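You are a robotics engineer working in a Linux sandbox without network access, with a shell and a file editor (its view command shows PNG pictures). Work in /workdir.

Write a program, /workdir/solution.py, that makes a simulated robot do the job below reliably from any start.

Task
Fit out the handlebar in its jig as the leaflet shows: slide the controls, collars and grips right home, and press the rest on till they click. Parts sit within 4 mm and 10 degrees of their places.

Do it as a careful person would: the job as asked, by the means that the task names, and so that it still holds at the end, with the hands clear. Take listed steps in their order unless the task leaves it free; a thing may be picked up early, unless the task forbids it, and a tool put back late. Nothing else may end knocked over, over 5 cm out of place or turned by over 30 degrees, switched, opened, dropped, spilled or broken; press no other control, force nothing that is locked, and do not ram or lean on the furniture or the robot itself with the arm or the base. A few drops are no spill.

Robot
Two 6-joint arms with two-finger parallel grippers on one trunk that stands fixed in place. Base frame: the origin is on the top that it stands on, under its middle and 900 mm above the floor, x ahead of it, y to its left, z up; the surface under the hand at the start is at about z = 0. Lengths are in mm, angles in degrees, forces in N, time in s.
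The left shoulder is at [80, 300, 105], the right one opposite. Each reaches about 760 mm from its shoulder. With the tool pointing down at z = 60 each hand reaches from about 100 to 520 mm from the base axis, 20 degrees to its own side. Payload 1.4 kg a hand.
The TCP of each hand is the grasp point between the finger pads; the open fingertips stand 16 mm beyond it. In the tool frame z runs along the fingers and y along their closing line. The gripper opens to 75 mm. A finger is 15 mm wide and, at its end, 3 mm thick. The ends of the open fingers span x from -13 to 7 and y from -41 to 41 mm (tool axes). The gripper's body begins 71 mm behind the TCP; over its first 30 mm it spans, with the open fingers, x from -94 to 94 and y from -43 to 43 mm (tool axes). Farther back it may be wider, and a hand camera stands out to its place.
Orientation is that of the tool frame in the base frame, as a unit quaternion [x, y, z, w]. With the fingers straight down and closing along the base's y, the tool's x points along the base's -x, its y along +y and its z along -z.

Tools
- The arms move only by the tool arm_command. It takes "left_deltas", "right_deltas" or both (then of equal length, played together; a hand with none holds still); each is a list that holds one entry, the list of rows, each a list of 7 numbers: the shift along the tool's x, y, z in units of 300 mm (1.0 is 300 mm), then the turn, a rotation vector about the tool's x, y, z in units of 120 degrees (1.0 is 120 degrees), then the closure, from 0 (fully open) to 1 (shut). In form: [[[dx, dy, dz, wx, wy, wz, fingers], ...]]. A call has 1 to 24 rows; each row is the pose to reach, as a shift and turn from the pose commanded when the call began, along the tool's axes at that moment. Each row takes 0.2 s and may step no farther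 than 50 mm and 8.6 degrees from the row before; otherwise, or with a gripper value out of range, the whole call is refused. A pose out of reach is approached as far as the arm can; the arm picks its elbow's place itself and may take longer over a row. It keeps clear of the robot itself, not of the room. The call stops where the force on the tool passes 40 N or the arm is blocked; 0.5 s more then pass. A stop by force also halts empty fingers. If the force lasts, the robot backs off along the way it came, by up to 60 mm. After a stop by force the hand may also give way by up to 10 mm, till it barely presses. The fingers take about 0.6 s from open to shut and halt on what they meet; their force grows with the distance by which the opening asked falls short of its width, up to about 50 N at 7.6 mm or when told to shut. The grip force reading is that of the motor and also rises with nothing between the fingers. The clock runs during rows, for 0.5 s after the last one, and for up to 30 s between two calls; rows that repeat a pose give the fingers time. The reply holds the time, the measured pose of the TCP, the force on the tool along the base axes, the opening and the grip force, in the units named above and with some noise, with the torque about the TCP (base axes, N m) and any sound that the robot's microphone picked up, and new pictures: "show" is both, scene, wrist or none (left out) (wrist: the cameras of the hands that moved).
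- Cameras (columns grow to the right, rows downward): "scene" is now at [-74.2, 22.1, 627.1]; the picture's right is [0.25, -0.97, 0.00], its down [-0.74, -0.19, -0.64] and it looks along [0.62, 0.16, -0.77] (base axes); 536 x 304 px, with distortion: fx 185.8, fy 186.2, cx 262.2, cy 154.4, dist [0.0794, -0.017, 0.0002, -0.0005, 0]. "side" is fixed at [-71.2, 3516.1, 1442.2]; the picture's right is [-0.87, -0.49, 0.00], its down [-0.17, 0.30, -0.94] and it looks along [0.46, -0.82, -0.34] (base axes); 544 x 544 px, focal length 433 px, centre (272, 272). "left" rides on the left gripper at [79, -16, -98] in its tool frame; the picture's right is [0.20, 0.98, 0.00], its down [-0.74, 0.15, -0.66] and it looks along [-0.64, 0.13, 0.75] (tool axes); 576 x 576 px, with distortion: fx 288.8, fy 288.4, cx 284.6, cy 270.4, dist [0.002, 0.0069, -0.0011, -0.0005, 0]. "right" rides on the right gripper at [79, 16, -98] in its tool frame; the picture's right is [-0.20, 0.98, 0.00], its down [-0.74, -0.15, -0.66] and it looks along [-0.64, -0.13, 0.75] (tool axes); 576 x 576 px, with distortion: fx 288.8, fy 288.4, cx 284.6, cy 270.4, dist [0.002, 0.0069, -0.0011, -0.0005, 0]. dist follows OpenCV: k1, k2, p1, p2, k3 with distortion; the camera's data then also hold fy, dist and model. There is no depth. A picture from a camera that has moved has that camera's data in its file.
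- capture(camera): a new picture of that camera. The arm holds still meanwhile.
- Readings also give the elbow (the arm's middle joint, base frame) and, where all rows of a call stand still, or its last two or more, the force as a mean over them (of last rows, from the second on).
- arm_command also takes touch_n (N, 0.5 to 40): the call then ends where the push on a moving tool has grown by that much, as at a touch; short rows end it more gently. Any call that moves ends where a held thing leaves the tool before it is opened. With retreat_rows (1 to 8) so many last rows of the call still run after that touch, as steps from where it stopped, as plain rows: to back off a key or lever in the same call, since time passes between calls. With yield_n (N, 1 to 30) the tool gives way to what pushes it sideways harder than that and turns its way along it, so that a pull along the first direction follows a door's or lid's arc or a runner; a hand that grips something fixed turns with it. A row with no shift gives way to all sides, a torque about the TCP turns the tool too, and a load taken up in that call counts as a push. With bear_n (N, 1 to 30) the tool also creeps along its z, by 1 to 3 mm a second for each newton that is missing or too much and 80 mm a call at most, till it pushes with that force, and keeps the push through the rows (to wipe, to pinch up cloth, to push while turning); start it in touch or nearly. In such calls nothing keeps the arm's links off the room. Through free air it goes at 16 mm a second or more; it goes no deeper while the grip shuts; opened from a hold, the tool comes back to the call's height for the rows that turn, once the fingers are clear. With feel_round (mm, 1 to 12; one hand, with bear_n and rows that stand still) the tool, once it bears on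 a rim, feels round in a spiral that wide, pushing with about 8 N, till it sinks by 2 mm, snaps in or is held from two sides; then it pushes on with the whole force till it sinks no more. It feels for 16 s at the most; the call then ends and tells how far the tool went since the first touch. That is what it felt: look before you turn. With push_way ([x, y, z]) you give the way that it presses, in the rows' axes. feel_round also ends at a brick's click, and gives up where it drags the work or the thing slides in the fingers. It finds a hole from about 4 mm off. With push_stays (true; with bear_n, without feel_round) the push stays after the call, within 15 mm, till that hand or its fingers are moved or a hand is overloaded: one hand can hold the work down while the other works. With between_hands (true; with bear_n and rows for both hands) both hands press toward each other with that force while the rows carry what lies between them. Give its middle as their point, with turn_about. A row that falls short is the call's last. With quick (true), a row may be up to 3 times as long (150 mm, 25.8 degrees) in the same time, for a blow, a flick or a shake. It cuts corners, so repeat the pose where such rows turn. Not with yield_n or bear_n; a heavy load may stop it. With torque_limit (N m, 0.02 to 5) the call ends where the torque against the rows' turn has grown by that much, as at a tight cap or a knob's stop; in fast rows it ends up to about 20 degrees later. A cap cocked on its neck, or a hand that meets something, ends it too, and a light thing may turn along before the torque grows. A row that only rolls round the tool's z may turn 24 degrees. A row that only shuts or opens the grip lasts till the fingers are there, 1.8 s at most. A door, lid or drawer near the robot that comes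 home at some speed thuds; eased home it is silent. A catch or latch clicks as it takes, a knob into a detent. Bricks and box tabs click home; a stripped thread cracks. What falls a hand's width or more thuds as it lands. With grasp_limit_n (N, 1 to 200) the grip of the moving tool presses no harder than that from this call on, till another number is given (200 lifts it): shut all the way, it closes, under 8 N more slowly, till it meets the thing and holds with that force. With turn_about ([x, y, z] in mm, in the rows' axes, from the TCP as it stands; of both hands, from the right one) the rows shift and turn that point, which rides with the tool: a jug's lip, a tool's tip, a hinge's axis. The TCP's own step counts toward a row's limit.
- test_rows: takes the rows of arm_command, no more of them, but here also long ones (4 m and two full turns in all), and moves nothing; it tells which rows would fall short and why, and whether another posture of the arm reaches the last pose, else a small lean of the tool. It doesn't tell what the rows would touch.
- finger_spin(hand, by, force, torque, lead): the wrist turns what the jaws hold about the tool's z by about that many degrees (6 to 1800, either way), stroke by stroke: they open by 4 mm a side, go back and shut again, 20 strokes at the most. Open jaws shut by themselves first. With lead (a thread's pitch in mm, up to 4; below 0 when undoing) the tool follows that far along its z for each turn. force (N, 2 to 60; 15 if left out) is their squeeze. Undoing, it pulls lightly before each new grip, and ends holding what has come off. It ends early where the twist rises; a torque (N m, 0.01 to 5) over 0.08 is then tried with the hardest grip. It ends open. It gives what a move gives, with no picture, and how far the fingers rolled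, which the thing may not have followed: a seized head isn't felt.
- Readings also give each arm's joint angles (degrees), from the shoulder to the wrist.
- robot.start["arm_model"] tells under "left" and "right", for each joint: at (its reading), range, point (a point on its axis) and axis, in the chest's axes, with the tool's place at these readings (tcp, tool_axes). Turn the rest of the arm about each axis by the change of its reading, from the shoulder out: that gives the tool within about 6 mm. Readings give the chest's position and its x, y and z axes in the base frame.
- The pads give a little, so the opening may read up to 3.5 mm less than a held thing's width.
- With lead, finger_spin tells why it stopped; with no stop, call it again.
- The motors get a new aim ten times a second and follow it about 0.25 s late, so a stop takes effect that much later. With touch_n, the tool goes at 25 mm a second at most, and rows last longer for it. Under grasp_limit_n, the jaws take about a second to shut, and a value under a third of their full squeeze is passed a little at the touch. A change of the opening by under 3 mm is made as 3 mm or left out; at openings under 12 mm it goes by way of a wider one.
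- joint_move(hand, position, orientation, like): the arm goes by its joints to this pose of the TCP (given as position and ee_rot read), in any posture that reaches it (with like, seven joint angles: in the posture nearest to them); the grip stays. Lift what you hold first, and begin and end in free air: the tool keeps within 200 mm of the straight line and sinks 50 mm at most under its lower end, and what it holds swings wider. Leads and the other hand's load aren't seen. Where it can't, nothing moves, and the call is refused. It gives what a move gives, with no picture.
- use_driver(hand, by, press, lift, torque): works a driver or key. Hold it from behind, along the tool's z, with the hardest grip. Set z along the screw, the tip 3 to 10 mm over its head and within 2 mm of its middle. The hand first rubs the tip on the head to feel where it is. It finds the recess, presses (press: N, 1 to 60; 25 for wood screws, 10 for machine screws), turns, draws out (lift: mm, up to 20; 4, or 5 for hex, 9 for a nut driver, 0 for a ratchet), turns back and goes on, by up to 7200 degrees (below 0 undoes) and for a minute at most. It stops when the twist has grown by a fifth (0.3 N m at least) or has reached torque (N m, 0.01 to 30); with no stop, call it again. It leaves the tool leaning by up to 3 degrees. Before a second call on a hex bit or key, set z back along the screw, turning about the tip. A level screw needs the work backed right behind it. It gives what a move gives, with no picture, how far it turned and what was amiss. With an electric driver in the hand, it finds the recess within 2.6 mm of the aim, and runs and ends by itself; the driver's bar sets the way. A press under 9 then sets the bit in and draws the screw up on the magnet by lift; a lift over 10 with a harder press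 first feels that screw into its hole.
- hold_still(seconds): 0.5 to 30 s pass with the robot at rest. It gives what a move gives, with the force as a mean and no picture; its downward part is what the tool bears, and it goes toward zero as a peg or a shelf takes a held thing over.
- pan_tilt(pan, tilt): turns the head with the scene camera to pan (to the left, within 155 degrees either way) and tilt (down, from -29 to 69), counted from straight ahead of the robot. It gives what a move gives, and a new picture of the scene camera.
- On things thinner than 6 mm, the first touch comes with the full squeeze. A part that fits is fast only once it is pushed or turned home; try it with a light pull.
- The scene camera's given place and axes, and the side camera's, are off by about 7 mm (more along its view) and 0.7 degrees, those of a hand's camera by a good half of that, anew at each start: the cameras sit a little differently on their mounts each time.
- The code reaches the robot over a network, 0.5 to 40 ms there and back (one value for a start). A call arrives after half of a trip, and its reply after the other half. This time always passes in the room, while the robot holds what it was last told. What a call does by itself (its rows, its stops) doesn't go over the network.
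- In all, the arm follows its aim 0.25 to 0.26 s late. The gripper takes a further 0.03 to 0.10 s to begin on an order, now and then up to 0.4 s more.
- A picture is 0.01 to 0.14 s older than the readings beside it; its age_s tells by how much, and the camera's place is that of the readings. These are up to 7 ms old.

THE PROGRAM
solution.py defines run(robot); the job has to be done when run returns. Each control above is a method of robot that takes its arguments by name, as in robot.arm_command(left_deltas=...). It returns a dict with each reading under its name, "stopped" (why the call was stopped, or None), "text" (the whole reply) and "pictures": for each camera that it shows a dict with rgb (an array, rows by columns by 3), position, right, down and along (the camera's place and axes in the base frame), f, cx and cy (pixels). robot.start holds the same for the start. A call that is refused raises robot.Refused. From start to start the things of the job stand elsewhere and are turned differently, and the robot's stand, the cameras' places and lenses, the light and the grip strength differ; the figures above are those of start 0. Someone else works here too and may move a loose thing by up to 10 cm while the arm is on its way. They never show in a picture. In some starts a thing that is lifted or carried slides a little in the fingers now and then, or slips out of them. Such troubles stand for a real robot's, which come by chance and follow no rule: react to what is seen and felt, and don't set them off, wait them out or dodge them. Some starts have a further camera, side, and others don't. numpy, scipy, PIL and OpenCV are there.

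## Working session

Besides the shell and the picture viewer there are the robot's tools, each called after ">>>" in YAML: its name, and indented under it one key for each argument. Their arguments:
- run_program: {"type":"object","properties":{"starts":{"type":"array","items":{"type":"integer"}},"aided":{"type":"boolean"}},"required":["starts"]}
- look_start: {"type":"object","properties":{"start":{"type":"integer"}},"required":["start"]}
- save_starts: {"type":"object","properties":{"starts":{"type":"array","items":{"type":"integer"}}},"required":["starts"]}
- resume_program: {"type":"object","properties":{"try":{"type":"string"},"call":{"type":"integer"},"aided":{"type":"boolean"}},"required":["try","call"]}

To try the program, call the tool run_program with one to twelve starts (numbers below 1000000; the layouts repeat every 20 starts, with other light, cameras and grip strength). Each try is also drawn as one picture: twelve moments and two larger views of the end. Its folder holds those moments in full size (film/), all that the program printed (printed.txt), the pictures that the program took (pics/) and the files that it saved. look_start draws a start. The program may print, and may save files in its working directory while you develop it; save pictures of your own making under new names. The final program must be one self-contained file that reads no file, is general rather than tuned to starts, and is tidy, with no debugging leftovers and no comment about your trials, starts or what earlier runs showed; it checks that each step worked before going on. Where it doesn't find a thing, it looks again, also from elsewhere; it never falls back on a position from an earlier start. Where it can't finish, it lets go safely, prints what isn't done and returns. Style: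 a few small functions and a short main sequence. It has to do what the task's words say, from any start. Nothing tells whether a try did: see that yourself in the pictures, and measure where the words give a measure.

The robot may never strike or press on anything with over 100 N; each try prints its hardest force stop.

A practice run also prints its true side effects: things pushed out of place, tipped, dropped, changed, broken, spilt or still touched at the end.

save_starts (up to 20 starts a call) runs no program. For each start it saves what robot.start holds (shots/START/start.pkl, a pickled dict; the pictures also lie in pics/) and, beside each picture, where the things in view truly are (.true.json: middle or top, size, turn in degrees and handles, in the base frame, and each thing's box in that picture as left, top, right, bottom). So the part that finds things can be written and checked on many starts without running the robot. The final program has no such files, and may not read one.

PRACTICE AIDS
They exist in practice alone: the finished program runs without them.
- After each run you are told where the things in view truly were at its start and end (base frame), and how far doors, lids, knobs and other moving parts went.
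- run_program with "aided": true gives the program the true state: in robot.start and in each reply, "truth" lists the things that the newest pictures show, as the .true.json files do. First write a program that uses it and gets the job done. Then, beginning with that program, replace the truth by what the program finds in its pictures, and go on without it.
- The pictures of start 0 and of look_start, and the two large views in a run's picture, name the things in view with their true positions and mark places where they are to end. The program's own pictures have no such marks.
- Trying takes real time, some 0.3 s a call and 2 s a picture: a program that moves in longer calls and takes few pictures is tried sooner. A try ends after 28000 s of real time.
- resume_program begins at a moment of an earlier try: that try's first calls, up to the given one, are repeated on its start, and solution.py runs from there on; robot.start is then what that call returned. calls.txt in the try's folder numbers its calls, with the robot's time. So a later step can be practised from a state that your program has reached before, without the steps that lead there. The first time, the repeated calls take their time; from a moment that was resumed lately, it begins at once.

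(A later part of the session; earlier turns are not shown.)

```bash
cd /workdir && wc -l src/*.py && cat src/a_geometry.py src/b_things.py
```

```text
  178 src/a_geometry.py
  173 src/b_things.py
  109 src/c_picture.py
  230 src/d_arm.py
  132 src/e_looking.py
  340 src/f_job.py
   71 src/g_main.py
 1233 total
"""Fits out the handlebar in the leaflet's order.

The world frame is the jig's: origin in the middle of the bar, y along it to the left, z up. Poses are
4 x 4 matrices, lengths are in mm. Things are found by colour in the hand cameras' pictures and then
measured by fitting their outlines; the jig serves as the target that corrects the arms' readings.
"""
from contextlib import suppress

import cv2
import numpy as np
from scipy.spatial import cKDTree
from scipy.spatial.transform import Rotation

inv, norm = np.linalg.inv, np.linalg.norm
UP = np.array([0.0, 0.0, 1.0])
RANDOM = np.random.default_rng(0)


# ---------------------------------------------------------------- poses

def pose(p=(0, 0, 0), R=np.eye(3)):
    T = np.eye(4)
    T[:3, :3], T[:3, 3] = R, p
    return T


def twist(v):
    """The pose of a shift and a rotation vector."""
    return pose(v[:3], cv2.Rodrigues(np.array(v[3:], float))[0])


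def between(A, B):
    """Shift and rotation vector that lead from pose A to pose B, in A's axes."""
    T = inv(A) @ B
    return np.r_[T[:3, 3], Rotation.from_matrix(T[:3, :3]).as_rotvec()]


def turn(axis, degrees):
    return twist(np.r_[0, 0, 0, np.eye(3)["xyz".index(axis)] * np.radians(degrees)])


def heading(T):
    return np.degrees(np.arctan2(T[1, 0], T[0, 0]))


def shifted(T, by):
    return pose(by) @ T


def carry(T, points):
    return np.asarray(points) @ T[:3, :3].T + T[:3, 3]


def unit(v):
    return v / (norm(v, axis=-1, keepdims=True) + 1e-12)


def doubt(mm, degrees):
    """Covariance of a pose from the spreads of its shift and its turn."""
    return np.diag(np.r_[np.ones(3) * mm, np.ones(3) * np.radians(degrees)] ** 2)


def pointing(yaw, lean, roll=0):
    """Fingers down with the camera toward the robot, then leant to the camera's side and turned."""
    return turn("z", yaw) @ turn("x", roll) @ turn("y", 180 - lean)


# ---------------------------------------------------------------- shapes

def loft(outlines, at=(0, 0, 0), axis="z"):
    """A solid through stacked outlines: its quads, its edges and the two quads that meet at each edge."""
    P = np.roll(np.array(outlines, float), "zxy".index(axis), axis=2) + at
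    Q = np.roll(P, -1, axis=1)
    quads = np.stack([P[:-1], Q[:-1], Q[1:], P[1:]], 2)
    n = np.arange(quads[..., 0, 0].size).reshape(quads.shape[:2])
    edges = np.r_[np.stack([P[1:-1], Q[1:-1]], 2), np.stack([P[:-1], P[1:]], 2)]
    sides = np.r_[np.stack([n[:-1], n[1:]], 2), np.stack([np.roll(n, 1, 1), n], 2)]
    return quads.reshape(-1, 4, 3), edges.reshape(-1, 2, 3), sides.reshape(-1, 2)


def lathe(profile, at=(0, 0, 0), axis="z", start=0.0, n=28):
    """A round solid from (radius, height) pairs; a start angle leaves a flat on it."""
    a = np.linspace(start, 2 * np.pi - start, n, endpoint=start > 0)
    return loft([np.c_[r * np.cos(a), r * np.sin(a), np.full(n, h)] for r, h in profile], at, axis)


def oblong(profile, at=(0, 0, 0)):
    """A solid from (half length, half width, height) triples."""
    return loft([[(a, b, h), (-a, b, h), (-a, -b, h), (a, -b, h)] for a, b, h in profile], at)


def box(x0, x1, half, z0, z1, y=0):
    a = (x1 - x0) / 2
    return oblong([(0, 0, z0), (a, half, z0), (a, half, z1), (0, 0, z1)], (x0 + a, y, 0))


def rounded_box(x0, x1, half, z0, z1, r):
    bend = np.radians([0, 30, 60, 90])
    a = np.concatenate([bend + k * np.pi / 2 for k in range(4)])
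    corners = np.repeat([(1, 1), (-1, 1), (-1, -1), (1, -1)], 4, axis=0) * ((x1 - x0) / 2 - r, half - r)
    levels = [(0, 0, z0)] + [(1, r * np.sin(b), z0 + r - r * np.cos(b)) for b in bend]
    levels += [(1, r * np.cos(b), z1 - r + r * np.sin(b)) for b in bend] + [(0, 0, z1)]
    return loft([np.c_[k * corners + s * np.c_[np.cos(a), np.sin(a)], np.full(16, h)] for k, s, h in levels],
                ((x0 + x1) / 2, 0, 0))


def tube(outer, inner, half, flat=np.inf):
    """A tube along y, whose bore may have a flat at its top."""
    a = np.arange(28) * np.pi / 14
    skin, bore = (np.c_[np.minimum(r * np.cos(a), top), r * np.sin(a)] for r, top in ((outer, np.inf), (inner, flat)))
    stations = (bore, -half), (skin, -half), (skin, half), (bore, half), (bore, -half), (skin, -half)
    return loft([np.c_[outline, np.full(28, y)] for outline, y in stations], axis="y")


def dome(r, z0, z1, top):
    return [(0, z0), (r, z0)] + [(r * np.cos(a), z1 + (top - z1) * np.sin(a)) for a in np.linspace(0, np.pi / 2, 7)]


def rod(path, r):
    """A round rod along level points (x, y, z) that run in y."""
    a = np.arange(12) * np.pi / 6
    stations = [(path[0], 0)] + [(p, r) for p in path] + [(path[-1], 0)]
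    return loft([np.c_[z + s * np.cos(a), x + s * np.sin(a), np.full(12, y)] for (x, y, z), s in stations], axis="y")


def dotted(quads):
    """Points about 3 mm apart all over the quads."""
    def dots(a, b, c, d):
        s, t = (np.linspace(0, 1, 2 + int(max(norm(u), norm(v)) / 3)) for u, v in ((b - a, c - d), (d - a, c - b)))
        s, t = s[:, None, None], t[:, None]
        return ((a + s * (b - a)) * (1 - t) + (d + s * (c - d)) * t).reshape(-1, 3)
    points = np.concatenate([dots(*quad) for quad in quads])
    return points[np.unique(np.round(points / 2.5), axis=0, return_index=True)[1]]


class Shape:
    """Solids that form one rigid thing."""

    def __init__(self, *solids):
        starts = np.cumsum([0] + [len(solid[0]) for solid in solids])
        self.quads = np.concatenate([solid[0] for solid in solids])
        self.edges = np.concatenate([solid[1] for solid in solids])
        self.sides = np.concatenate([solid[2] + start for solid, start in zip(solids, starts)])
        self.normals = unit(np.cross(self.quads[:, 2] - self.quads[:, 0], self.quads[:, 3] - self.quads[:, 1]))
        self.real = (norm(self.normals[self.sides], axis=2) > 0.5).all(1)
        self.real &= norm(self.edges[:, 0] - self.edges[:, 1], axis=1) > 1e-6
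        self.sharp = self.normals[self.sides].prod(1).sum(1) < 0.8
        self.skin, self.skins = dotted(self.quads), [dotted(solid[0]) for solid in solids]

    def facing(self, eye):
        return ((eye - self.quads[:, 0]) * self.normals).sum(1) > 1e-6

    def outline(self, eye, step):
        """Points on the rims and sharp edges that face the eye, step radians apart, with their directions."""
        front = self.facing(eye)[self.sides]
        shown = self.real & ((front[:, 0] != front[:, 1]) | (self.sharp & front.all(1)))
        a, b = self.edges[shown, 0], self.edges[shown, 1]
        length = np.cumsum(np.r_[0, norm(unit(a - eye) - unit(b - eye), axis=1)])
        t = np.interp(np.arange(step / 2, length[-1], step), length, np.arange(len(length)))
        a, b, t = a[t.astype(int)], b[t.astype(int)], t[:, None] % 1
        near = t * norm(a - eye, axis=1, keepdims=True) / norm(b - eye, axis=1, keepdims=True)
        return a + near / (1 - t + near) * (b - a), unit(b - a)


def hidden(points, blockers):
    """Which points lie behind one of the blockers (shape, pose), all in the camera's axes."""
    out, rays = np.zeros(len(points), bool), unit(points)
    for shape, T in blockers:
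        front = shape.facing(inv(T)[:3, 3])
        quads, normals = carry(T, shape.quads[front]), shape.normals[front] @ T[:3, :3].T
        middle = unit(quads.sum((0, 1)))
        cone = (unit(quads) @ middle).min(initial=1)
        near = np.flatnonzero(~out & ((rays @ middle >= cone) | (cone < 0.1)))
        behind = points[near] @ normals.T < (normals * quads[:, 0]).sum(1) - 0.15
        for k in range(4):
            behind &= points[near] @ np.cross(quads[:, k], quads[:, (k + 1) % 4]).T <= 0
        out[near] = behind.any(1)
    return out


# ---------------------------------------------------------------- the hand, the jig and the parts

def finger(side):
    sections = [(-69, 0, 0, 3, 0), (-69, -94, 6.3, 3, 27), (-58, -90, 6.3, 3, 26), (-45, -60.3, 6.3, 3.1, 19),
                (-10.3, -28.6, 6.3, 0.8, 6.7), (16, -5.4, 6.7, -0.1, 2.6), (16, 0, 0, 1, 0)]
    return Shape(loft([[(x1, side * (gap + thick), z), (x0, side * (gap + thick), z), (x0, side * gap, z),
                        (x1, side * gap, z)][::side] for z, x0, x1, gap, thick in sections]))


FINGERS = {side: finger(side) for side in (1, -1)}
PALM = Shape(box(-94, 8, 50, -101, -62), lathe([(0, -210), (38, -210), (38, -101), (0, -101)], (-44, 0, 0)))
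CAMERA = Shape(box(-13, 13, 13, -24, 2))
FINGERTIP, WRIST = pose((0.6, 0, 16)), np.array([-44, 0, -166])


def fingers(opening):
    return [(shape, pose((0, side * opening / 2, 0))) for side, shape in FINGERS.items()]


def hand(opening):
    return fingers(opening) + [(PALM, np.eye(4))]


MAT = -82.0          # height of the mat under the bar
TABLE = -94.0        # height of the table that the mat's board and the robot stand on
AHEAD = 178.0        # foot of the leaflet, which leans back by 1 in 5
LEAFLET = -250, 170  # its right and its left edge
TUBE_END = 208.0     # end of the bar's tube, out of which a tapered plug stands
BAR_END = 210.0
RIM = 5.2            # height of the rims round the sockets

JIG = Shape(
    rounded_box(-51.5, 42, 34, -19.3, 12, 2),
    rounded_box(42, 82, 54, -9.5, -4.5, 1.5),
    lathe([(0, -TUBE_END), (11, -TUBE_END), (11, TUBE_END), (0, TUBE_END)], axis="y", start=np.arccos(8.5 / 11)),
    lathe([(0, -BAR_END), (8.1, -BAR_END), (9.3, -TUBE_END)], axis="y"),
    lathe([(9.3, TUBE_END), (8.1, BAR_END), (0, BAR_END)], axis="y"),
    lathe([(0, -56), (15, -56), (15, -34)], axis="y"),
    lathe([(15, 34), (15, 56), (0, 56)], axis="y"),
    oblong([(28.1, 23.1, 12), (28.1, 23.1, 16.3), (25.9, 20.9, 16.3), (25.9, 20.9, 12)], (6, 0, 0)),
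    oblong([(10.2, 10.2, -4.5), (10.2, 10.2, 0.3), (7.8, 7.8, 0.3), (7.8, 7.8, -4.5)], (67, 0, 0)),
    lathe([(9.7, 12), (9.7, 16.3), (7.8, 16.3), (7.8, 12)], (-40, 0, 0)),
    *[lathe([(9.7, -4.5), (9.7, -0.6), (7.7, -0.6), (7.7, -4.5)], (66.8, y, 0)) for y in (42, -42)],
    *[box(-0.3, 12.3, 1.1, 11, 12.2, y) for y in (-6, -2, 2, 6)])

BAR_DOTS = np.array([(0, side * y, 8.5) for side in (1, -1) for y in range(65, 205, 27)])
JIG_COLOURS = [(BAR_DOTS, (1.05, 1.05, 1.1)),
               (np.r_[BAR_DOTS[::2] + (24, 0, 0), BAR_DOTS[1::2] - (24, 0, 8)], (0.53, 0.67, 0.75)),
               (np.array([(x, y, 12) for x in (-45, -20, 5, 30) for y in (-28, 28)]), (0.56, 0.59, 0.64))]


def rubber(width):
    """A grip that the fingers have squashed to this width."""
    quads, edges, sides = tube(16.3, 12.6, 50)
    scale = (np.clip(width / 32.4, 0.7, 1), 1, 1)
    return Shape((quads * scale, edges * scale, sides))


RING, FOOT = tube(15.7, 12.1, 8.8, flat=9.7), box(-7.6, 7.6, 7.6, -25.6, -14.5)
SWITCH = Shape(RING, FOOT, box(-24.1, -12.9, 8.4, -3.1, 13.6), box(-24, -13.9, 5.7, 13.6, 18.5))
BELL = Shape(lathe(dome(18.6, 18.8, 23.7, 34.5)), RING, FOOT, box(-26.8, -10, 3.9, 11.8, 14.6))
THROTTLE = Shape(RING, FOOT, box(-35.3, -14.5, 8.6, -8.3, -3.8))
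BRAKE = Shape(rod([(37.3, 4.6, 1.6), (45.2, 31.4, 1.6), (40.1, 71.2, 1.6), (42.1, 104, 1.6)], 4.6),
              RING, box(14.5, 41.9, 7.5, -5.1, 4.6), FOOT)
COLLAR = Shape(tube(15.7, 11.9, 4.8))
GRIP = rubber(32.4)
CAP = Shape(lathe([(0, 0), (12.7, 0), (12.7, -7), (15.9, -7), (15.9, 5), (14, 7), (0, 7)], axis="y"))
DISPLAY = Shape(box(-19.9, -13.7, 15.3, 13, 13.8), box(-24.7, 24.7, 19.9, 0, 13.7), box(-21.7, 21.7, 16.8, 13, 13.75))
COVER = Shape(oblong([(29, 24.2, 16.1), (29, 24.2, 0), (31.9, 26.9, 0), (31.9, 26.9, 16.5), (23, 18.1, 16.5),
                      (23, 18.1, 16.1), (29, 24.2, 16.1), (29, 24.2, 0)]))
KEY = Shape(lathe([(0, 0), (6.8, 0), (6.8, 13.2), (5.4, 14.6), (0, 14.6)]))
LAMP = Shape(lathe([(0, -16), (11.2, -16), (15.8, -12), (15.8, 14.9), (13.2, 16), (0, 16)], axis="x"),
             box(-6.8, 6.8, 6.8, -23, -14))
SIGNAL = Shape(lathe(dome(9.9, 5.8, 16.3, 23.3)), lathe([(0, 0), (6.2, 0), (6.2, 5.8)]))


class Part:
    """A part with the colours of its first solids, its place, its height over the mat, and the holds that it allows."""

    def __init__(self, name, shape, colours, home, height, holds):
        self.name, self.shape, self.colours, self.home, self.holds = name, shape, colours, home, holds
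        self.lying = pose((0, 0, MAT + height))
        self.on_bar = norm(home[[0, 2], 3]) < 1
        self.way = np.array([0, -np.sign(home[1, 3]), 0]) if self.on_bar else -UP
        self.entry = TUBE_END - abs(home[1, 3]) - shape.skin[:, 1].min() if self.on_bar else RIM
        along = self.way @ home[:3, :3]
        self.nose = along * (shape.skin @ along).max()
        self.soft, self.round, self.clicks = shape is GRIP, shape in (KEY, SIGNAL), shape is CAP or not self.on_bar
        self.pose, self.taken_at, self.tries, self.heard, self.caught, self.fitted = None, None, 0, 0, False, False

    def unsure(self, mm, degrees):
        """Covariance of its pose where it rests; the brake lever's weight tips it."""
        if self.engaged():
            return doubt(1 + 1.5 * abs(self.way), (3, 3 + 5 * (self.shape is BRAKE), 3))
        return doubt((mm, mm, 1), (0.7, 0.7 + 5 * (self.shape is BRAKE), degrees))

    def levelled(self):
        """Its pose with the scatter of the measurement taken out, where it is in its fitting or on the mat."""
        if self.engaged():
            return self.before_home(1 if self.clicks else self.shortfall())
        if self.pose[2, 3] > self.lying[2, 3] + 20:
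            return self.pose
        return pose((*self.pose[:2, 3], 0)) @ turn("z", 0 if self.round else heading(self.pose)) @ self.lying

    def before_home(self, distance):
        return shifted(self.home, -self.way * distance)

    def at_rest(self):
        """Its pose once it is fitted: a ring hangs in its play, and the brake lever droops."""
        height = -0.6 * (not self.clicks) if self.on_bar else 0.6
        return shifted(self.home, UP * height) @ turn("y", 10 * (self.shape is BRAKE))

    def shortfall(self):
        """How far it still has to go along its way."""
        return (self.home[:3, 3] - self.pose[:3, 3]) @ self.way

    def engaged(self):
        """Whether the bar or its socket has caught it, and it is still there."""
        if not self.caught or self.pose is None:
            return False
        return self.shortfall() < self.entry + 3 and norm(np.cross(self.pose[:3, 3] - self.home[:3, 3], self.way)) < 7

    def seated(self):
        return norm(self.pose[:3, 3] - self.home[:3, 3]) < 4

    def choices(self):
        """The ways to take it; once it only lacks its click, the ways to set the shut fingers before its back."""
        if not (self.clicks and self.engaged()):
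            return self.holds
        if self.on_bar:
            return holds((0, 14, 0), 0, [0], [15], -30) + holds((0, 14, 0), 0, [180], [15], 30)
        return holds((0, 0, self.shape.skin[:, 2].max() + 5), 0, range(0, 360, 45), [0, 5, 10])


def holds(tip, width, yaws, leans, roll=0):
    """Poses of the tool in a part's frame, with the widths held, best first."""
    return [(pose(tip) @ pointing(yaw, lean, roll) @ inv(FINGERTIP), width) for lean in leans for yaw in yaws]


def leaflet():
    """The parts in the leaflet's order."""
    def pair(name, shape, colours, y, hold):
        return [Part(f"{side} {name}", shape, colours, turn("z", yaw) @ pose((0, y, 0)), 16, hold)
                for side, yaw in (("right", 180), ("left", 0))]
    leans, round_about, iron, steel = (10, 20, 0, 30), range(0, 360, 30), (0.38, 0.4, 0.43), (0.64, 0.66, 0.7)
    return [
        Part("light switch", SWITCH, [(0.17, 0.36, 0.58)], pose((0, -65, 0)), 26,
             holds((-4.2, 0, -6), 39.8, [90], [20, 25, 30], 2)),
        Part("bell", BELL, [(0.72, 0.61, 0.3)], pose((0, 65, 0)), 26, holds((0, 0, 19), 37.2, [-90], [15])),
        Part("throttle", THROTTLE, [(0.68, 0.14, 0.09)], pose((0, -83, 0)), 26,
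             holds((-10, 0, -12), 51.4, [90], [38])),
        Part("brake lever", BRAKE, [(0.8, 0.82, 0.85), iron, steel], pose((0, 83, 0)), 26,
             holds((13.1, -1, -4), 58.2, [-90], [36, 34])),
        *pair("collar", COLLAR, [(0.14, 0.48, 0.29)], 97, holds((0, 2, -3.5), 31.4, [-90], [30, 20, 10])),
        *pair("grip", GRIP, [(0.62, 0.39, 0.21)], 152, holds((0, 0, -7), 32.6, [-90], [20])),
        *pair("end cap", CAP, [(0.54, 0.13, 0.08)], BAR_END, holds((0, 3.5, -4.5), 31.4, [-90], [30, 24, 18])),
        Part("display", DISPLAY, [(0.48, 0.91, 0.63)], pose((6, 0, 12)), 0,
             holds((0, 0, 9), 49.6, [-90, 90], leans) + holds((0, 0, 9), 39.8, [0, 180], leans)),
        Part("cover", COVER, [(0.99, 0.62, 0.43)], pose((6, 0, 12)), 0,
             holds((0, 0, 7), 53.8, [0, 180], leans) + holds((0, 0, 7), 63.8, [-90, 90], leans)),
        Part("key", KEY, [(0.31, 0.62, 0.45)], pose((-40, 0, 12)), 0, holds((0, 0, 10), 13.6, round_about, [10, 15, 20])),
        Part("lamp", LAMP, [(0.16, 0.17, 0.18)], pose((67, 0, 18.5)), 23,
             holds((0, 0, -5), 32, [-90, 90], leans) + holds((0, 0, -6), 31.6, [0, 180], leans)),
        *[Part(f"{side} signal", SIGNAL, [(0.92, 0.74, 0.37)], pose((66.8, y, -4.5)), 0,
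               holds((0, 0, 10), 19.2, round_about, leans)) for side, y in (("right", -42), ("left", 42))]]


def steps(parts):
    """The parts one by one, but the end caps together: pressed against each other, they don't push the jig along."""
    caps = [part for part in parts if part.shape is CAP]
    return [caps if part in caps else [part] for part in parts if part is not caps[1]]
```

```bash
cd /workdir && cat src/c_picture.py src/d_arm.py
```

```text
# ---------------------------------------------------------------- pictures

class Picture:
    """An undistorted picture of a hand camera. Poses and points are in the camera's axes."""

    def __init__(self, shot):
        self.f = np.array([shot["f"], shot.get("fy", shot["f"])])
        self.centre = np.array([shot["cx"], shot["cy"]]) - 0.5
        self.size = shot["rgb"].shape[1::-1]
        K = np.array([[self.f[0], 0, self.centre[0]], [0, self.f[1], self.centre[1]], [0, 0, 1]])
        maps = cv2.initUndistortRectifyMap(K, np.array(shot.get("dist", np.zeros(5))), None, K, self.size, cv2.CV_32FC1)
        self.rgb = cv2.remap(shot["rgb"], *maps, cv2.INTER_CUBIC, borderMode=cv2.BORDER_REPLICATE)
        tone = cv2.GaussianBlur(np.sqrt(self.rgb.astype(np.float32) + 10), (0, 0), 0.7)
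        self.gx, self.gy = cv2.Scharr(tone, -1, 1, 0) / 32, cv2.Scharr(tone, -1, 0, 1) / 32
        xx, yy, xy = (self.gx ** 2).sum(2), (self.gy ** 2).sum(2), (self.gx * self.gy).sum(2)
        grain = np.dstack([xx - yy, 2 * xy]) / (xx + yy + 0.1)[..., None]
        self.grain = {blur: cv2.GaussianBlur(grain, (0, 0), blur) for blur in (4, 2, 1)}

    def project(self, points):
        return points[..., :2] / np.maximum(points[..., 2:], 1e-3) * self.f + self.centre

    def likeness(self, colour, width):
        """How like the colour each pixel is, in patches up to this width. The brightest grey is taken for white."""
        rgb, colour = cv2.GaussianBlur(self.rgb.astype(np.float32), (0, 0), 1) + 8, np.float32(colour)
        rgb /= rgb[rgb.min(2) >= np.percentile(rgb.min(2), 85)].mean(0)
        value = rgb.max(2)
        tint = ((rgb / value[..., None] - colour / colour.max()) ** 2).sum(2)
        like = np.exp(-tint / 0.07 - np.log(value / colour.max()) ** 2 / 0.3)
        return cv2.morphologyEx(like, cv2.MORPH_TOPHAT, np.ones((width, width)))

    def uncovered(self, blockers):
        """1 for each pixel that shows none of the blockers, else 0."""
        mask = np.ones(self.size[::-1], np.float32)
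        for shape, T in blockers:
            quads = carry(T, shape.quads[shape.facing(inv(T)[:3, 3])])
            for quad in np.int32(self.project(quads[(quads[..., 2] > 5).all(1)]).round()):
                cv2.fillConvexPoly(mask, quad, 0)
        return mask

    def visible(self, group, T, others):
        """Outline points of a group of (shape, pose) at T that are in plain view, with the edges' normals."""
        placed, found = [(shape, T @ at) for shape, at in group], []
        for shape, at in placed:
            points, ways = shape.outline(inv(at)[:3, 3], 3.5 / self.f[0])
            found.append(np.c_[carry(at, points), ways @ at[:3, :3].T])
        found = np.concatenate(found)
        pixels = self.project(found[:, :3])
        found = found[(found[:, 2] > 30) & ((pixels > 5) & (pixels < np.subtract(self.size, 6))).all(1)]
        points, ways = np.hsplit(found[~hidden(found[:, :3], placed + others)], 2)
        along = unit(ways[:, :2] * points[:, 2:] - points[:, :2] * ways[:, 2:])
        return carry(inv(T), points), np.c_[-along[:, 1], along[:, 0]]

    def slopes(self, points, normals, T):
        """How many pixels each point moves along its normal as T shifts and turns."""
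        seen = carry(T, points)
        slope = normals * self.f / seen[:, 2:]
        slope = np.c_[slope, -(slope * seen[:, :2]).sum(1) / seen[:, 2]] @ T[:3, :3]
        return np.c_[slope, np.cross(points, slope)]

    def search(self, points, normals, T, spread):
        """The pose within the spread round T at which most points fall on edges of their own direction."""
        keep, root = slice(None, None, 1 + len(points) // 200), np.linalg.cholesky(spread)
        points, (a, b), J = points[keep], normals[keep].T, self.slopes(points, normals, T)[keep] @ root
        moves = np.concatenate([np.tile(np.eye(3)[:, None], (1, len(points), 1)), np.cross(np.eye(3)[:, None], points)])
        moves, best = root.T @ (moves @ T[:3, :3].T).reshape(6, -1), np.zeros((1, 6))
        for blur, jitter, share in ((4, 30, 1.1), (4, 4, 0.5), (2, 2, 0.5), (2, 1, 0.5), (1, 0.7, 0.5), (1, 0.4, 0.5)):
            steps = np.linalg.cholesky(inv(np.eye(6) / share ** 2 + J.T @ J / len(J) / jitter ** 2))
            tries = np.r_[best, best[RANDOM.integers(len(best), size=1000)] + RANDOM.normal(size=(1000, 6)) @ steps.T]
            pixels = self.project(np.float32(carry(T, points) + (tries @ moves).reshape(len(tries), -1, 3)))
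            grain = cv2.remap(self.grain[blur], np.float32(pixels), None, cv2.INTER_LINEAR)
            score = (grain[..., 0] * (a * a - b * b) + grain[..., 1] * 2 * a * b).mean(1) - 0.003 * (tries ** 2).sum(1)
            best = tries[np.argsort(-score)[:60]]
        return T @ twist(root @ best[0])

    def nearest_edges(self, pixels, normals, reach):
        """How far along each normal the likeliest edge lies, and its strength."""
        steps = np.arange(-np.ceil(reach) - 1, np.ceil(reach) + 1.5)
        places = (pixels[:, None] + steps[:, None] * normals[:, None]).astype(np.float32)
        gx, gy = (cv2.remap(g, places, None, cv2.INTER_LINEAR) for g in (self.gx, self.gy))
        a, b = normals.T[..., None, None]
        strength = np.maximum(norm(gx * a + gy * b, axis=2) - norm(gx * b - gy * a, axis=2), 0)
        before, here, after = strength[:, :-2], strength[:, 1:-1], strength[:, 2:]
        offset = steps[1:-1] + np.clip((before - after) / np.minimum(2 * (before - 2 * here + after), -1e-9), -1, 1)
        merit = ((here >= before) & (here > after)) * np.sqrt(here) * np.exp(-(offset / reach) ** 2)
        best = np.arange(len(pixels)), merit.argmax(1)
        return offset[best], here[best] * (merit[best] > 0)

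    def fit(self, group, guess, spread, others):
        """Pose of a rigid group, its covariance, and the share of its outline that the picture bears out."""
        T, prior = guess, inv(spread)
        for stage, reach in enumerate((None, 4, 3, 2, 2, 1.5, 1.5)):
            if stage in (0, 1, 4):
                points, normals = self.visible(group, T, others)
                if len(points) < 12:
                    return guess, spread, 0.0
            if reach is None:
                T = self.search(points, normals, T, spread)
                continue
            pixels = self.project(carry(T, points))
            offset, strength = self.nearest_edges(pixels, normals, reach)
            for _ in range(3):
                miss = offset + ((pixels - self.project(carry(T, points))) * normals).sum(1)
                J = self.slopes(points, normals, T)
                weight = np.minimum(strength / 0.3, 1) / (1 + (3 * miss / reach) ** 2) / 2
                information = prior + J.T @ (J * weight[:, None])
                T = T @ twist(np.linalg.solve(information, J.T @ (weight * miss) + prior @ between(T, guess)))
        return T, inv(information), np.mean((abs(miss) < 1) & (strength > 0.1))


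# ---------------------------------------------------------------- arms

JOINTS = [0, 1, 3, 4, 5, 6]
STIFFNESS = np.repeat([80e3, 10e3], 3)                   # of the joints, in N mm a radian
PLAY = np.radians([0.3, 0.3, 0.3, 0.5, 0.5, 0.7])        # what a joint's reading is off by from move to move
OPEN = 75.0


class Setback(Exception):
    """A step did not work."""


def friction(q):
    """How far friction keeps each joint behind its aim; the shoulder's grows with its load."""
    return np.radians([0.35, 0.85 + 0.75 * np.sin(q[1]), 0.9, 0.75, 0.78, 0.75])


def gape(width, more):
    """The opening that clears a thing of this width; fingers that only push stay shut."""
    return min(width + more, OPEN) if width else 0


class Arm:
    """An arm whose flaws (place of its foot, joint offsets, play) are learnt from its pictures of the jig."""

    def __init__(self, robot, side):
        self.robot, self.side, self.outward = robot, side, 1 if side == "left" else -1
        model = robot.start["arm_model"][side]
        self.rest, self.limits = np.radians(model["at"])[JOINTS], np.radians(model["range"])[JOINTS]
        pivots = np.array(model["point"])[JOINTS]
        self.axes, self.pivots = unit(np.array(model["axis"])[JOINTS]), pivots - pivots[0]
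        self.tcp = pose(model["tcp"] - pivots[0], Rotation.from_matrix(np.transpose(model["tool_axes"])).as_matrix())
        self.foot = pose(pivots[0] + robot.start["chest position"])
        self.base, self.located = pose((-280, 0, TABLE)), False
        self.flaws = np.zeros(18)
        self.spread = np.diag(np.r_[30, 30, 12, np.radians([0.7, 0.7, 5] + [2] * 6), PLAY] ** 2)
        self.q, self.aim, self.lag, self.sag = self.rest, self.rest, np.zeros(6), np.zeros(6)
        self.asked, self.work, self.held, self.hold, self.width = OPEN, None, None, np.eye(4), 0
        self.note(robot.start)
        self.mount = self.find_mount(robot.start["pictures"][side])

    def note(self, reply):
        """Takes over the readings; the play of each joint that has moved is unknown again."""
        q = np.radians(reply[self.side + "_joint angles"])[JOINTS]
        self.read = pose(reply[self.side + "_position"], Rotation.from_quat(reply[self.side + "_ee_rot"]).as_matrix())
        kept = np.r_[np.ones(12), np.exp(-abs(q - self.q) / np.radians(6))]
        self.flaws *= kept
        self.spread = self.spread * np.outer(kept, kept) + np.diag((1.02 - kept ** 2) * np.r_[np.zeros(12), PLAY] ** 2)
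        self.spread[:6, :6] += doubt(0.1, 0.01)
        self.q, self.opening, self.force = q, reply[self.side + "_opening"], np.array(reply[self.side + "_force"])

    def find_mount(self, shot):
        """Where the camera truly sits on the tool, from how it sees the fingers."""
        stated = pose(shot["position"], Rotation.from_matrix(np.c_[shot["right"], shot["down"], shot["along"]]).as_matrix())
        guess = inv(stated) @ self.read
        beyond = [(Shape(box(-110, 20, 90, -101, -50)), guess)]
        return inv(Picture(shot).fit(fingers(self.opening), guess, doubt(4, 0.3), beyond)[0])

    def chain(self, q):
        """The tool's pose from the foot at these joint angles, and its Jacobian in the tool's axes."""
        T, axes, pivots = np.eye(4), [], []
        for axis, pivot, angle in zip(self.axes, self.pivots, q - self.rest):
            axes.append(T[:3, :3] @ axis)
            pivots.append(carry(T, pivot))
            R = cv2.Rodrigues(axis * angle)[0]
            T = T @ pose(pivot - R @ pivot, R)
        T = T @ self.tcp
        return T, np.c_[np.cross(axes, T[:3, 3] - pivots) @ T[:3, :3], axes @ T[:3, :3]].T

    def tool(self, q=None, flaws=None):
        """Where the tool truly is at these readings."""
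        q, flaws = self.q if q is None else q, self.flaws if flaws is None else flaws
        return self.base @ self.foot @ twist(flaws[:6]) @ self.chain(q + flaws[6:12] + flaws[12:])[0]

    def joints(self, goal, near=None):
        """The readings at which the tool is at the goal; at a joint's limit it gives up its turn first."""
        offsets, goal = self.flaws[6:12] + self.flaws[12:], inv(self.base @ self.foot @ twist(self.flaws[:6])) @ goal
        q = np.array([self.axes[0, 2] * np.arctan2(goal[1, 3], goal[0, 3]), 0.4, 1.8, 0.9, 1.57, 0]) if near is None else near
        weight, (low, high) = np.repeat([1, 20], 3), self.limits.T + [[0.02], [-0.02]]
        for _ in range(30):
            T, J = self.chain(q + offsets)
            J, miss = J * weight[:, None], between(T, goal) * weight
            step = np.linalg.solve(J.T @ J + np.eye(6), J.T @ miss)
            J[:, ((q <= low) & (step < 0)) | ((q >= high) & (step > 0))] = 0
            step = np.linalg.solve(J.T @ J + np.eye(6), J.T @ miss)
            q = np.clip(q + step * min(1, 0.4 / (abs(step).max() + 1e-9)), low, high)
            if abs(step).max() < 1e-3:
                break
        return q

    def leeway(self, goal, force=np.zeros(3)):
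        """Degrees left to the nearest joint limit with the tool pushing at the goal; below 0 if it is out of reach."""
        q = self.joints(goal)
        miss, aims = between(self.tool(q), goal), np.array([q, q + self.load(q, force)])
        return np.degrees(np.min([aims - self.limits[:, 0], self.limits[:, 1] - aims]) - norm(miss[3:])) - norm(miss[:3])

    def line(self, first, last):
        """Joint angles from first to last that take the tool along a straight line and turn it evenly."""
        start, goal = self.tool(first), self.tool(last)
        way, path = between(start, goal), []
        for share in np.linspace(0, 1, 2 + int(norm(way[:3]) / 12 + abs(last - first).max() / 0.15)):
            q = first + share * (last - first)
            T = start @ twist(share * way)
            path.append(self.joints(T if norm(way[3:]) < 0.3 else pose(T[:3, 3], self.tool(q)[:3, :3]), q))
        return path

    def load(self, q, force):
        """How far the aims must lie beyond the joints for the held part, or the fingertips, to push with this force."""
        force = force @ self.tool(q)[:3, :3]
        point = (self.hold if self.held else FINGERTIP)[:3, 3]
        return self.chain(q)[1].T @ np.r_[force, np.cross(point, force)] / STIFFNESS

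    def course(self, path, pace, force=np.zeros(3), shake=0.0):
        """Aims, one for each row, that lead through the joint angles of the path at pace mm a row.

        Each lies ahead by what friction and the push take. A fading shake at the end frees the joints of friction.
        """
        q, aims, paces, band = self.q, [self.aim], [], friction(path[-1])
        for goal, speed in zip(path, np.broadcast_to(pace, len(path))):
            load = self.sag + self.load(goal, force)
            for there in np.linspace(q, goal, 2 + int(abs(goal - q).max() / 0.03))[1:]:
                self.lag, q = np.clip(self.lag + 20 * (there - q), -band, band), there
                aims.append(q + load + self.lag)
                paces.append(speed)
        poses = [self.chain(aim)[0] for aim in aims]
        steps = np.array([between(A, B) for A, B in zip(poses, poses[1:])])
        cost = np.maximum(norm(steps[:, :3], axis=1) / paces, norm(steps[:, 3:], axis=1) / 0.12)
        cost = np.cumsum(np.r_[0, cost + 1e-6])
        marks = np.linspace(0, cost[-1], 2 + int(cost[-1]))[1:]
        aims = list(np.transpose([np.interp(marks, cost, column) for column in np.transpose(aims)]))
        if shake:
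            swings = np.linspace(shake, 0.85, 6) * np.tile([1, -1], 3)
            aims += [q + load + swing * band * [1, 1, -1, 1, 1, 1] for swing in swings.repeat(2)] + [q + load]
            self.lag = np.zeros(6)
        return np.clip(aims, *self.limits.T)

    def rows(self, aims):
        start, scale = self.chain(self.aim)[0], np.repeat([300, np.radians(120)], 3)
        return [[*map(float, between(start, self.chain(aim)[0]) / scale), 1 - self.asked / OPEN] for aim in aims]

    def follow(self, path, pace, shake=0.0):
        """Moves through free air, and learns from where the joints come to rest how far they hang."""
        play({self: self.course(path, pace, shake=shake)}, wait=3)
        miss, band = self.aim - self.q - self.sag, friction(self.q) * (0.1 if shake else 1.3)
        self.lag = np.clip(miss, -band, band)
        miss = miss - self.lag
        if abs(miss).max() > np.radians(1.5):
            self.stand()
        else:
            self.sag = np.clip(self.sag + np.clip(0.7 * miss, -0.005, 0.005), -0.015, 0.015)
        if abs(miss).max() > np.radians(3):
            raise Setback("the hand met something on its way")

    def way_to(self, goal):
        return self.line(self.q, self.joints(goal, self.q))

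    def move(self, goal, pace=8, shake=0.0):
        self.follow(self.way_to(goal), pace, shake)

    def stand(self):
        """Sets the aims on the joints as they stand, since a stop leaves them at a pose that isn't told."""
        self.aim, self.lag, T = self.q, np.zeros(6), self.read
        with suppress(self.robot.Refused):
            take_in([self], self.robot.joint_move(hand=self.side, position=T[:3, 3].tolist(),
                                                  orientation=Rotation.from_matrix(T[:3, :3]).as_quat().tolist()))

    def grip(self, opening, newtons=200):
        """Sets the fingers. The robot may end the call as they let go; the opening then tells how things stand."""
        self.asked = opening
        with suppress(Setback):
            play({self: [self.aim]}, wait=2 if newtons > 50 else 9, grasp_limit_n=newtons)

    def release(self):
        """Opens the fingers with no push left on them, so that the hand stays where it is."""
        self.stand()
        self.held = None
        self.grip(gape(self.width, 10))
        self.stand()

    def learn(self, picture, group, others):
        """Corrects the flaws by a fit of the group, which stands in the world but may have been nudged."""
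        def view(flaws):
            return inv(self.tool(flaws=flaws) @ self.mount)
        guess, fits = view(self.flaws), []
        J = np.transpose([between(guess, view(self.flaws + 1e-4 * e)) / 1e-4 for e in np.eye(18)])
        for nudged in (0, 1):
            before = self.spread + nudged * np.pad(doubt((4, 4, 2), (0.3, 0.3, 0.8)), (0, 12))
            T, left, quality = picture.fit(group, guess, J @ before @ J.T, others)
            fits.append((quality - 0.07 * nudged, T, left, before))
            if quality > 0.65:
                break
        quality, T, left, before = max(fits, key=lambda fit: fit[0])
        if quality > 0.45:
            spread = J @ before @ J.T
            gain = before @ J.T @ inv(spread)
            for _ in range(3):
                self.flaws = self.flaws + gain @ between(view(self.flaws), T)
            self.spread = before - gain @ (spread - left) @ gain.T
        return quality


def take_in(arms, reply):
    """Notes the readings of the arms that moved, and puts clicks and pops down to the parts that they work on."""
    sounds = str(reply.get("heard"))
    for arm in arms:
        arm.note(reply)
        if arm.work:
            arm.work.heard += (sounds.count("snap") - sounds.count("pop")) / len(arms)


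def play(courses, wait=0, **options):
    """Takes one arm or both through their aims and then waits so many rows."""
    count, robot = max(map(len, courses.values())) + wait, next(iter(courses)).robot
    for first in range(0, count, 24):
        aims = {arm: [course[min(i, len(course) - 1)] for i in range(first, min(first + 24, count))]
                for arm, course in courses.items()}
        try:
            reply = robot.arm_command(**{arm.side + "_deltas": [arm.rows(aims[arm])] for arm in courses}, **options)
        except robot.Refused as refusal:
            raise Setback(f"a move was refused ({refusal})")
        take_in(courses, reply)
        for arm in courses:
            arm.aim = aims[arm][-1]
            if reply["stopped"] or "out of reach" in reply["text"]:
                arm.stand()
        if reply["stopped"]:
            raise Setback("the hand was stopped")
    return reply
```

```bash
cd /workdir && cat src/e_looking.py src/g_main.py
```

```text
# ---------------------------------------------------------------- looking

FIELD = np.dstack(np.mgrid[-110:170:4, -440:440:4])      # where things are looked for


def scenery(parts, but=None):
    return [(JIG, np.eye(4))] + [(part.shape, part.pose) for part in parts if part.pose is not None and part is not but]


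class View(Picture):
    """A new picture of an arm's camera, with the camera's pose in the world."""

    def __init__(self, arm):
        super().__init__(play({arm: [arm.aim]}, wait=1, show="wrist")["pictures"][arm.side])
        self.camera = arm.tool() @ arm.mount
        self.hand = [(shape, inv(arm.mount) @ T) for shape, T in hand(arm.opening)]

    def blockers(self, things):
        return self.hand + [(shape, inv(self.camera) @ T) for shape, T in things]

    def shown(self, shape, T, things):
        """How much of the outline of a shape at T is in plain view."""
        return len(self.visible([(shape, np.eye(4))], inv(self.camera) @ T, self.blockers(things))[0])

    def measure(self, shape, guess, spread, things):
        """The pose of a shape near the guess, and how well the picture bears it out."""
        T, _, quality = self.fit([(shape, np.eye(4))], inv(self.camera) @ guess, spread, self.blockers(things))
        return self.camera @ T, quality


def coverage(views, maps, points, yaws):
    """For each yaw and each place of the field, the mean of the views' maps (value, weight) at the points."""
    votes = np.zeros((len(yaws), *FIELD.shape[:2], 2), np.float32)
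    for point in points:
        level, plane = np.dstack([FIELD, np.full(FIELD.shape[:2], point[2])]), 0
        for view, values in zip(views, maps):
            seen = carry(inv(view.camera), level).astype(np.float32)
            weight = (seen[..., 2:] > 30) / (1 + (seen[..., 2:] / 300) ** 4) / len(points)
            plane = plane + weight * cv2.remap(values, view.project(seen).astype(np.float32), None, cv2.INTER_LINEAR)
        for layer, yaw in zip(votes, yaws):
            layer += np.roll(plane, -np.int32(np.round(carry(turn("z", yaw), point)[:2] / 4)), (0, 1))
    return votes[..., 0] / (votes[..., 1] + 0.3)


def spot(views, colours, width, lying, yaws, things, count):
    """Scores and poses at which a thing's coloured points fall best on their colours; the first yaw is the likeliest."""
    masks = [view.uncovered(view.blockers(things)) for view in views]
    apart = abs((yaws[:, None] - yaws + 180) % 360 - 180)
    score, found = (1 - apart[0] / 600)[:, None, None], []
    for points, colour in colours:
        maps = [np.dstack([view.likeness(colour, width) * mask, mask]) for view, mask in zip(views, masks)]
        score = score * coverage(views, maps, carry(lying, points), yaws) ** (1 / len(colours))
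    for _ in range(count):
        k, i, j = np.unravel_index(score.argmax(), score.shape)
        found.append((score[k, i, j], pose((*FIELD[i, j], 0)) @ turn("z", yaws[k]) @ lying))
        score[apart[k] <= 30, max(i - 4, 0):i + 5, max(j - 4, 0):j + 5] = 0
    return found


def find_jig(arm, view):
    """Moves the world's origin to the jig, if the picture shows it."""
    yaws = np.array(sorted(range(-40, 41, 4), key=abs))
    fits = [view.measure(JIG, T, doubt(10, 3), []) for _, T in spot([view], JIG_COLOURS, 301, np.eye(4), yaws, [], 4)]
    T, quality = max(fits, key=lambda fit: fit[1])
    if quality > 0.55 and view.shown(JIG, T, []) > 300:
        origin = pose((*T[:2, 3], 0)) @ turn("z", heading(T))
        arm.base, arm.located = inv(origin) @ arm.base, True


def find(part, views, parts, turned):
    """Looks for the part on the mat, by its colours and then by its outline. Returns whether it is there."""
    things, best, part.pose = scenery(parts, part), 0, None
    yaws = heading(part.home) + turned + np.array(sorted(range(-90, 91, 15), key=abs))
    colours = [(skin[RANDOM.choice(len(skin), 24)], colour) for skin, colour in zip(part.shape.skins, part.colours)]
    width = 2 * max(int(np.ptp(part.shape.skins[0], axis=0).min()), 8) + 5
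    for score, guess in spot(views, colours, width, part.lying, yaws, things, 30):
        if score < max(0.12, 1.1 * best):
            break
        nearest = sorted(views, key=lambda view: -view.shown(part.shape, guess, things))[:3]
        fits = [view.measure(part.shape, guess, part.unsure(5, 10), things) for view in nearest]
        weights = np.array([quality ** 4 + 1e-6 for _, quality in fits])
        quality = np.average([quality for _, quality in fits], weights=weights)
        merit = score * quality ** 2 * (0.3 if part.on_bar and guess[1, 3] * part.way[1] > 60 else 1)
        if quality > 0.5 and merit > best:
            part.pose, best = guess @ twist(np.average([between(guess, T) for T, _ in fits], 0, weights)), merit
    return part.pose is not None


def see_jig(arm, view, parts):
    """Corrects the arm's flaws by the view, if it shows enough of the jig and the parts that are fitted."""
    fixed = scenery([part for part in parts if part.fitted])
    loose = view.blockers(scenery([part for part in parts if not part.fitted])[1:])
    if len(view.visible(fixed, inv(view.camera), loose)[0]) > 120:
        arm.learn(view, fixed, loose)
    view.camera = arm.tool() @ arm.mount


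def see_held(arm, view, parts):
    """Corrects the hold on the part in the hand, in which it may have slid. Its size tells little of its distance."""
    def measured(mm, degrees):
        spread = doubt(mm, degrees / (4 if part.round else 1)) - 0.9 * mm ** 2 * np.outer(ray, ray)
        return view.measure(rubber(arm.opening) if part.soft else part.shape, guess, spread, scenery(parts, part))
    part, guess = arm.held, arm.tool() @ arm.hold
    ray = np.r_[unit(carry(inv(guess), view.camera[:3, 3])), 0, 0, 0]
    near, far = measured(1.2, 1.5), measured(5, 8)
    T, quality = far if far[1] > near[1] + 0.2 else near
    if arm.opening < arm.width - 8 or (part.soft and quality < 0.3):
        arm.held, part.pose = None, part.pose if part.engaged() else None
        raise Setback(f"the {part.name} slipped out of the fingers")
    part.pose = T if quality > 0.45 else guess
    arm.hold = inv(arm.tool()) @ part.pose


def look(arm, parts):
    """Takes a view and learns from it where the hand and the part in it are."""
    view = View(arm)
    if arm.held:
        arm.held.pose = arm.tool() @ arm.hold
    see_jig(arm, view, parts)
    if arm.held:
        see_held(arm, view, parts)
    return view


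def see_part(arm, part, spread, parts):
    """Takes a view and measures a part that is not in the hand. Returns whether it is still near its last place."""
    T, quality = look(arm, parts).measure(part.shape, part.levelled(), spread, scenery(parts, part))
    if quality > 0.45:
        part.pose = T
    return quality > 0.45


# ---------------------------------------------------------------- the job

def hand_for(part, arms):
    """The arm that holds the part, else the one at its end of the bar, else the one on whose side it lies."""
    side = -part.way[1] if part.on_bar else carry(inv(arms[0].base), part.pose[:3, 3])[1]
    return max(arms, key=lambda arm: (arm.held is part, arm.outward * side))


def recover(arm, parts):
    """Frees the hand after a setback. It keeps hold of a part, and stays where that part is already on."""
    arm.stand()
    if arm.held:
        with suppress(Setback):
            look(arm, parts)
    if not arm.held:
        arm.grip(max(arm.asked, gape(arm.width, 10)))
    if not (arm.held and arm.held.engaged()):
        withdraw(arm)


def persist(arms, step, parts):
    """Does one step, and after a setback goes on from how things stand."""
    team = []
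    for _ in range(6):
        try:
            for arm in team:
                recover(arm, parts)
            if any(part.pose is None for part in step):
                park(arms, parts)
                survey([arm for arm in arms if not arm.held], parts)
            if any(part.pose is None for part in step):
                break
            team = [hand_for(part, arms) for part in step]
            park([arm for arm in arms if arm not in team], parts)
            return fit(team, step, parts)
        except Setback as setback:
            print(f"Setback: {setback}.")
    raise Setback(f"the {step[0].name} could not be {'found' if step[0].pose is None else 'fitted'}")


def put_away(arm, parts):
    """Frees the hand of a part that could not be fitted: it stays on the jig, or goes back to where it lay."""
    recover(arm, parts)
    if arm.held and not arm.held.engaged():
        travel(arm, shifted(arm.held.taken_at, UP * HOVER) @ inv(arm.hold), parts)
        align(arm, shifted(arm.held.taken_at, UP * 15), parts)
        arm.move(arm.held.taken_at @ inv(arm.hold), pace=4)
    if arm.held:
        arm.release()
        withdraw(arm)


def run(robot):
    arms, parts = [Arm(robot, side) for side in ("right", "left")], leaflet()
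    try:
        survey(arms, parts)
        for step in steps(parts):
            persist(arms, step, parts)
        park(arms[:1], parts)
        straighten(arms[1], next(part for part in parts if part.shape is BRAKE), parts)
    except Setback as setback:
        print(f"Giving up: {setback}.")
        for arm in arms:
            with suppress(Setback):
                put_away(arm, parts)
    with suppress(Setback):
        park(arms, parts)
    missing = [part.name for part in parts if not part.fitted]
    print("Not fitted: " + ", ".join(missing) if missing else "All parts are fitted.")
```

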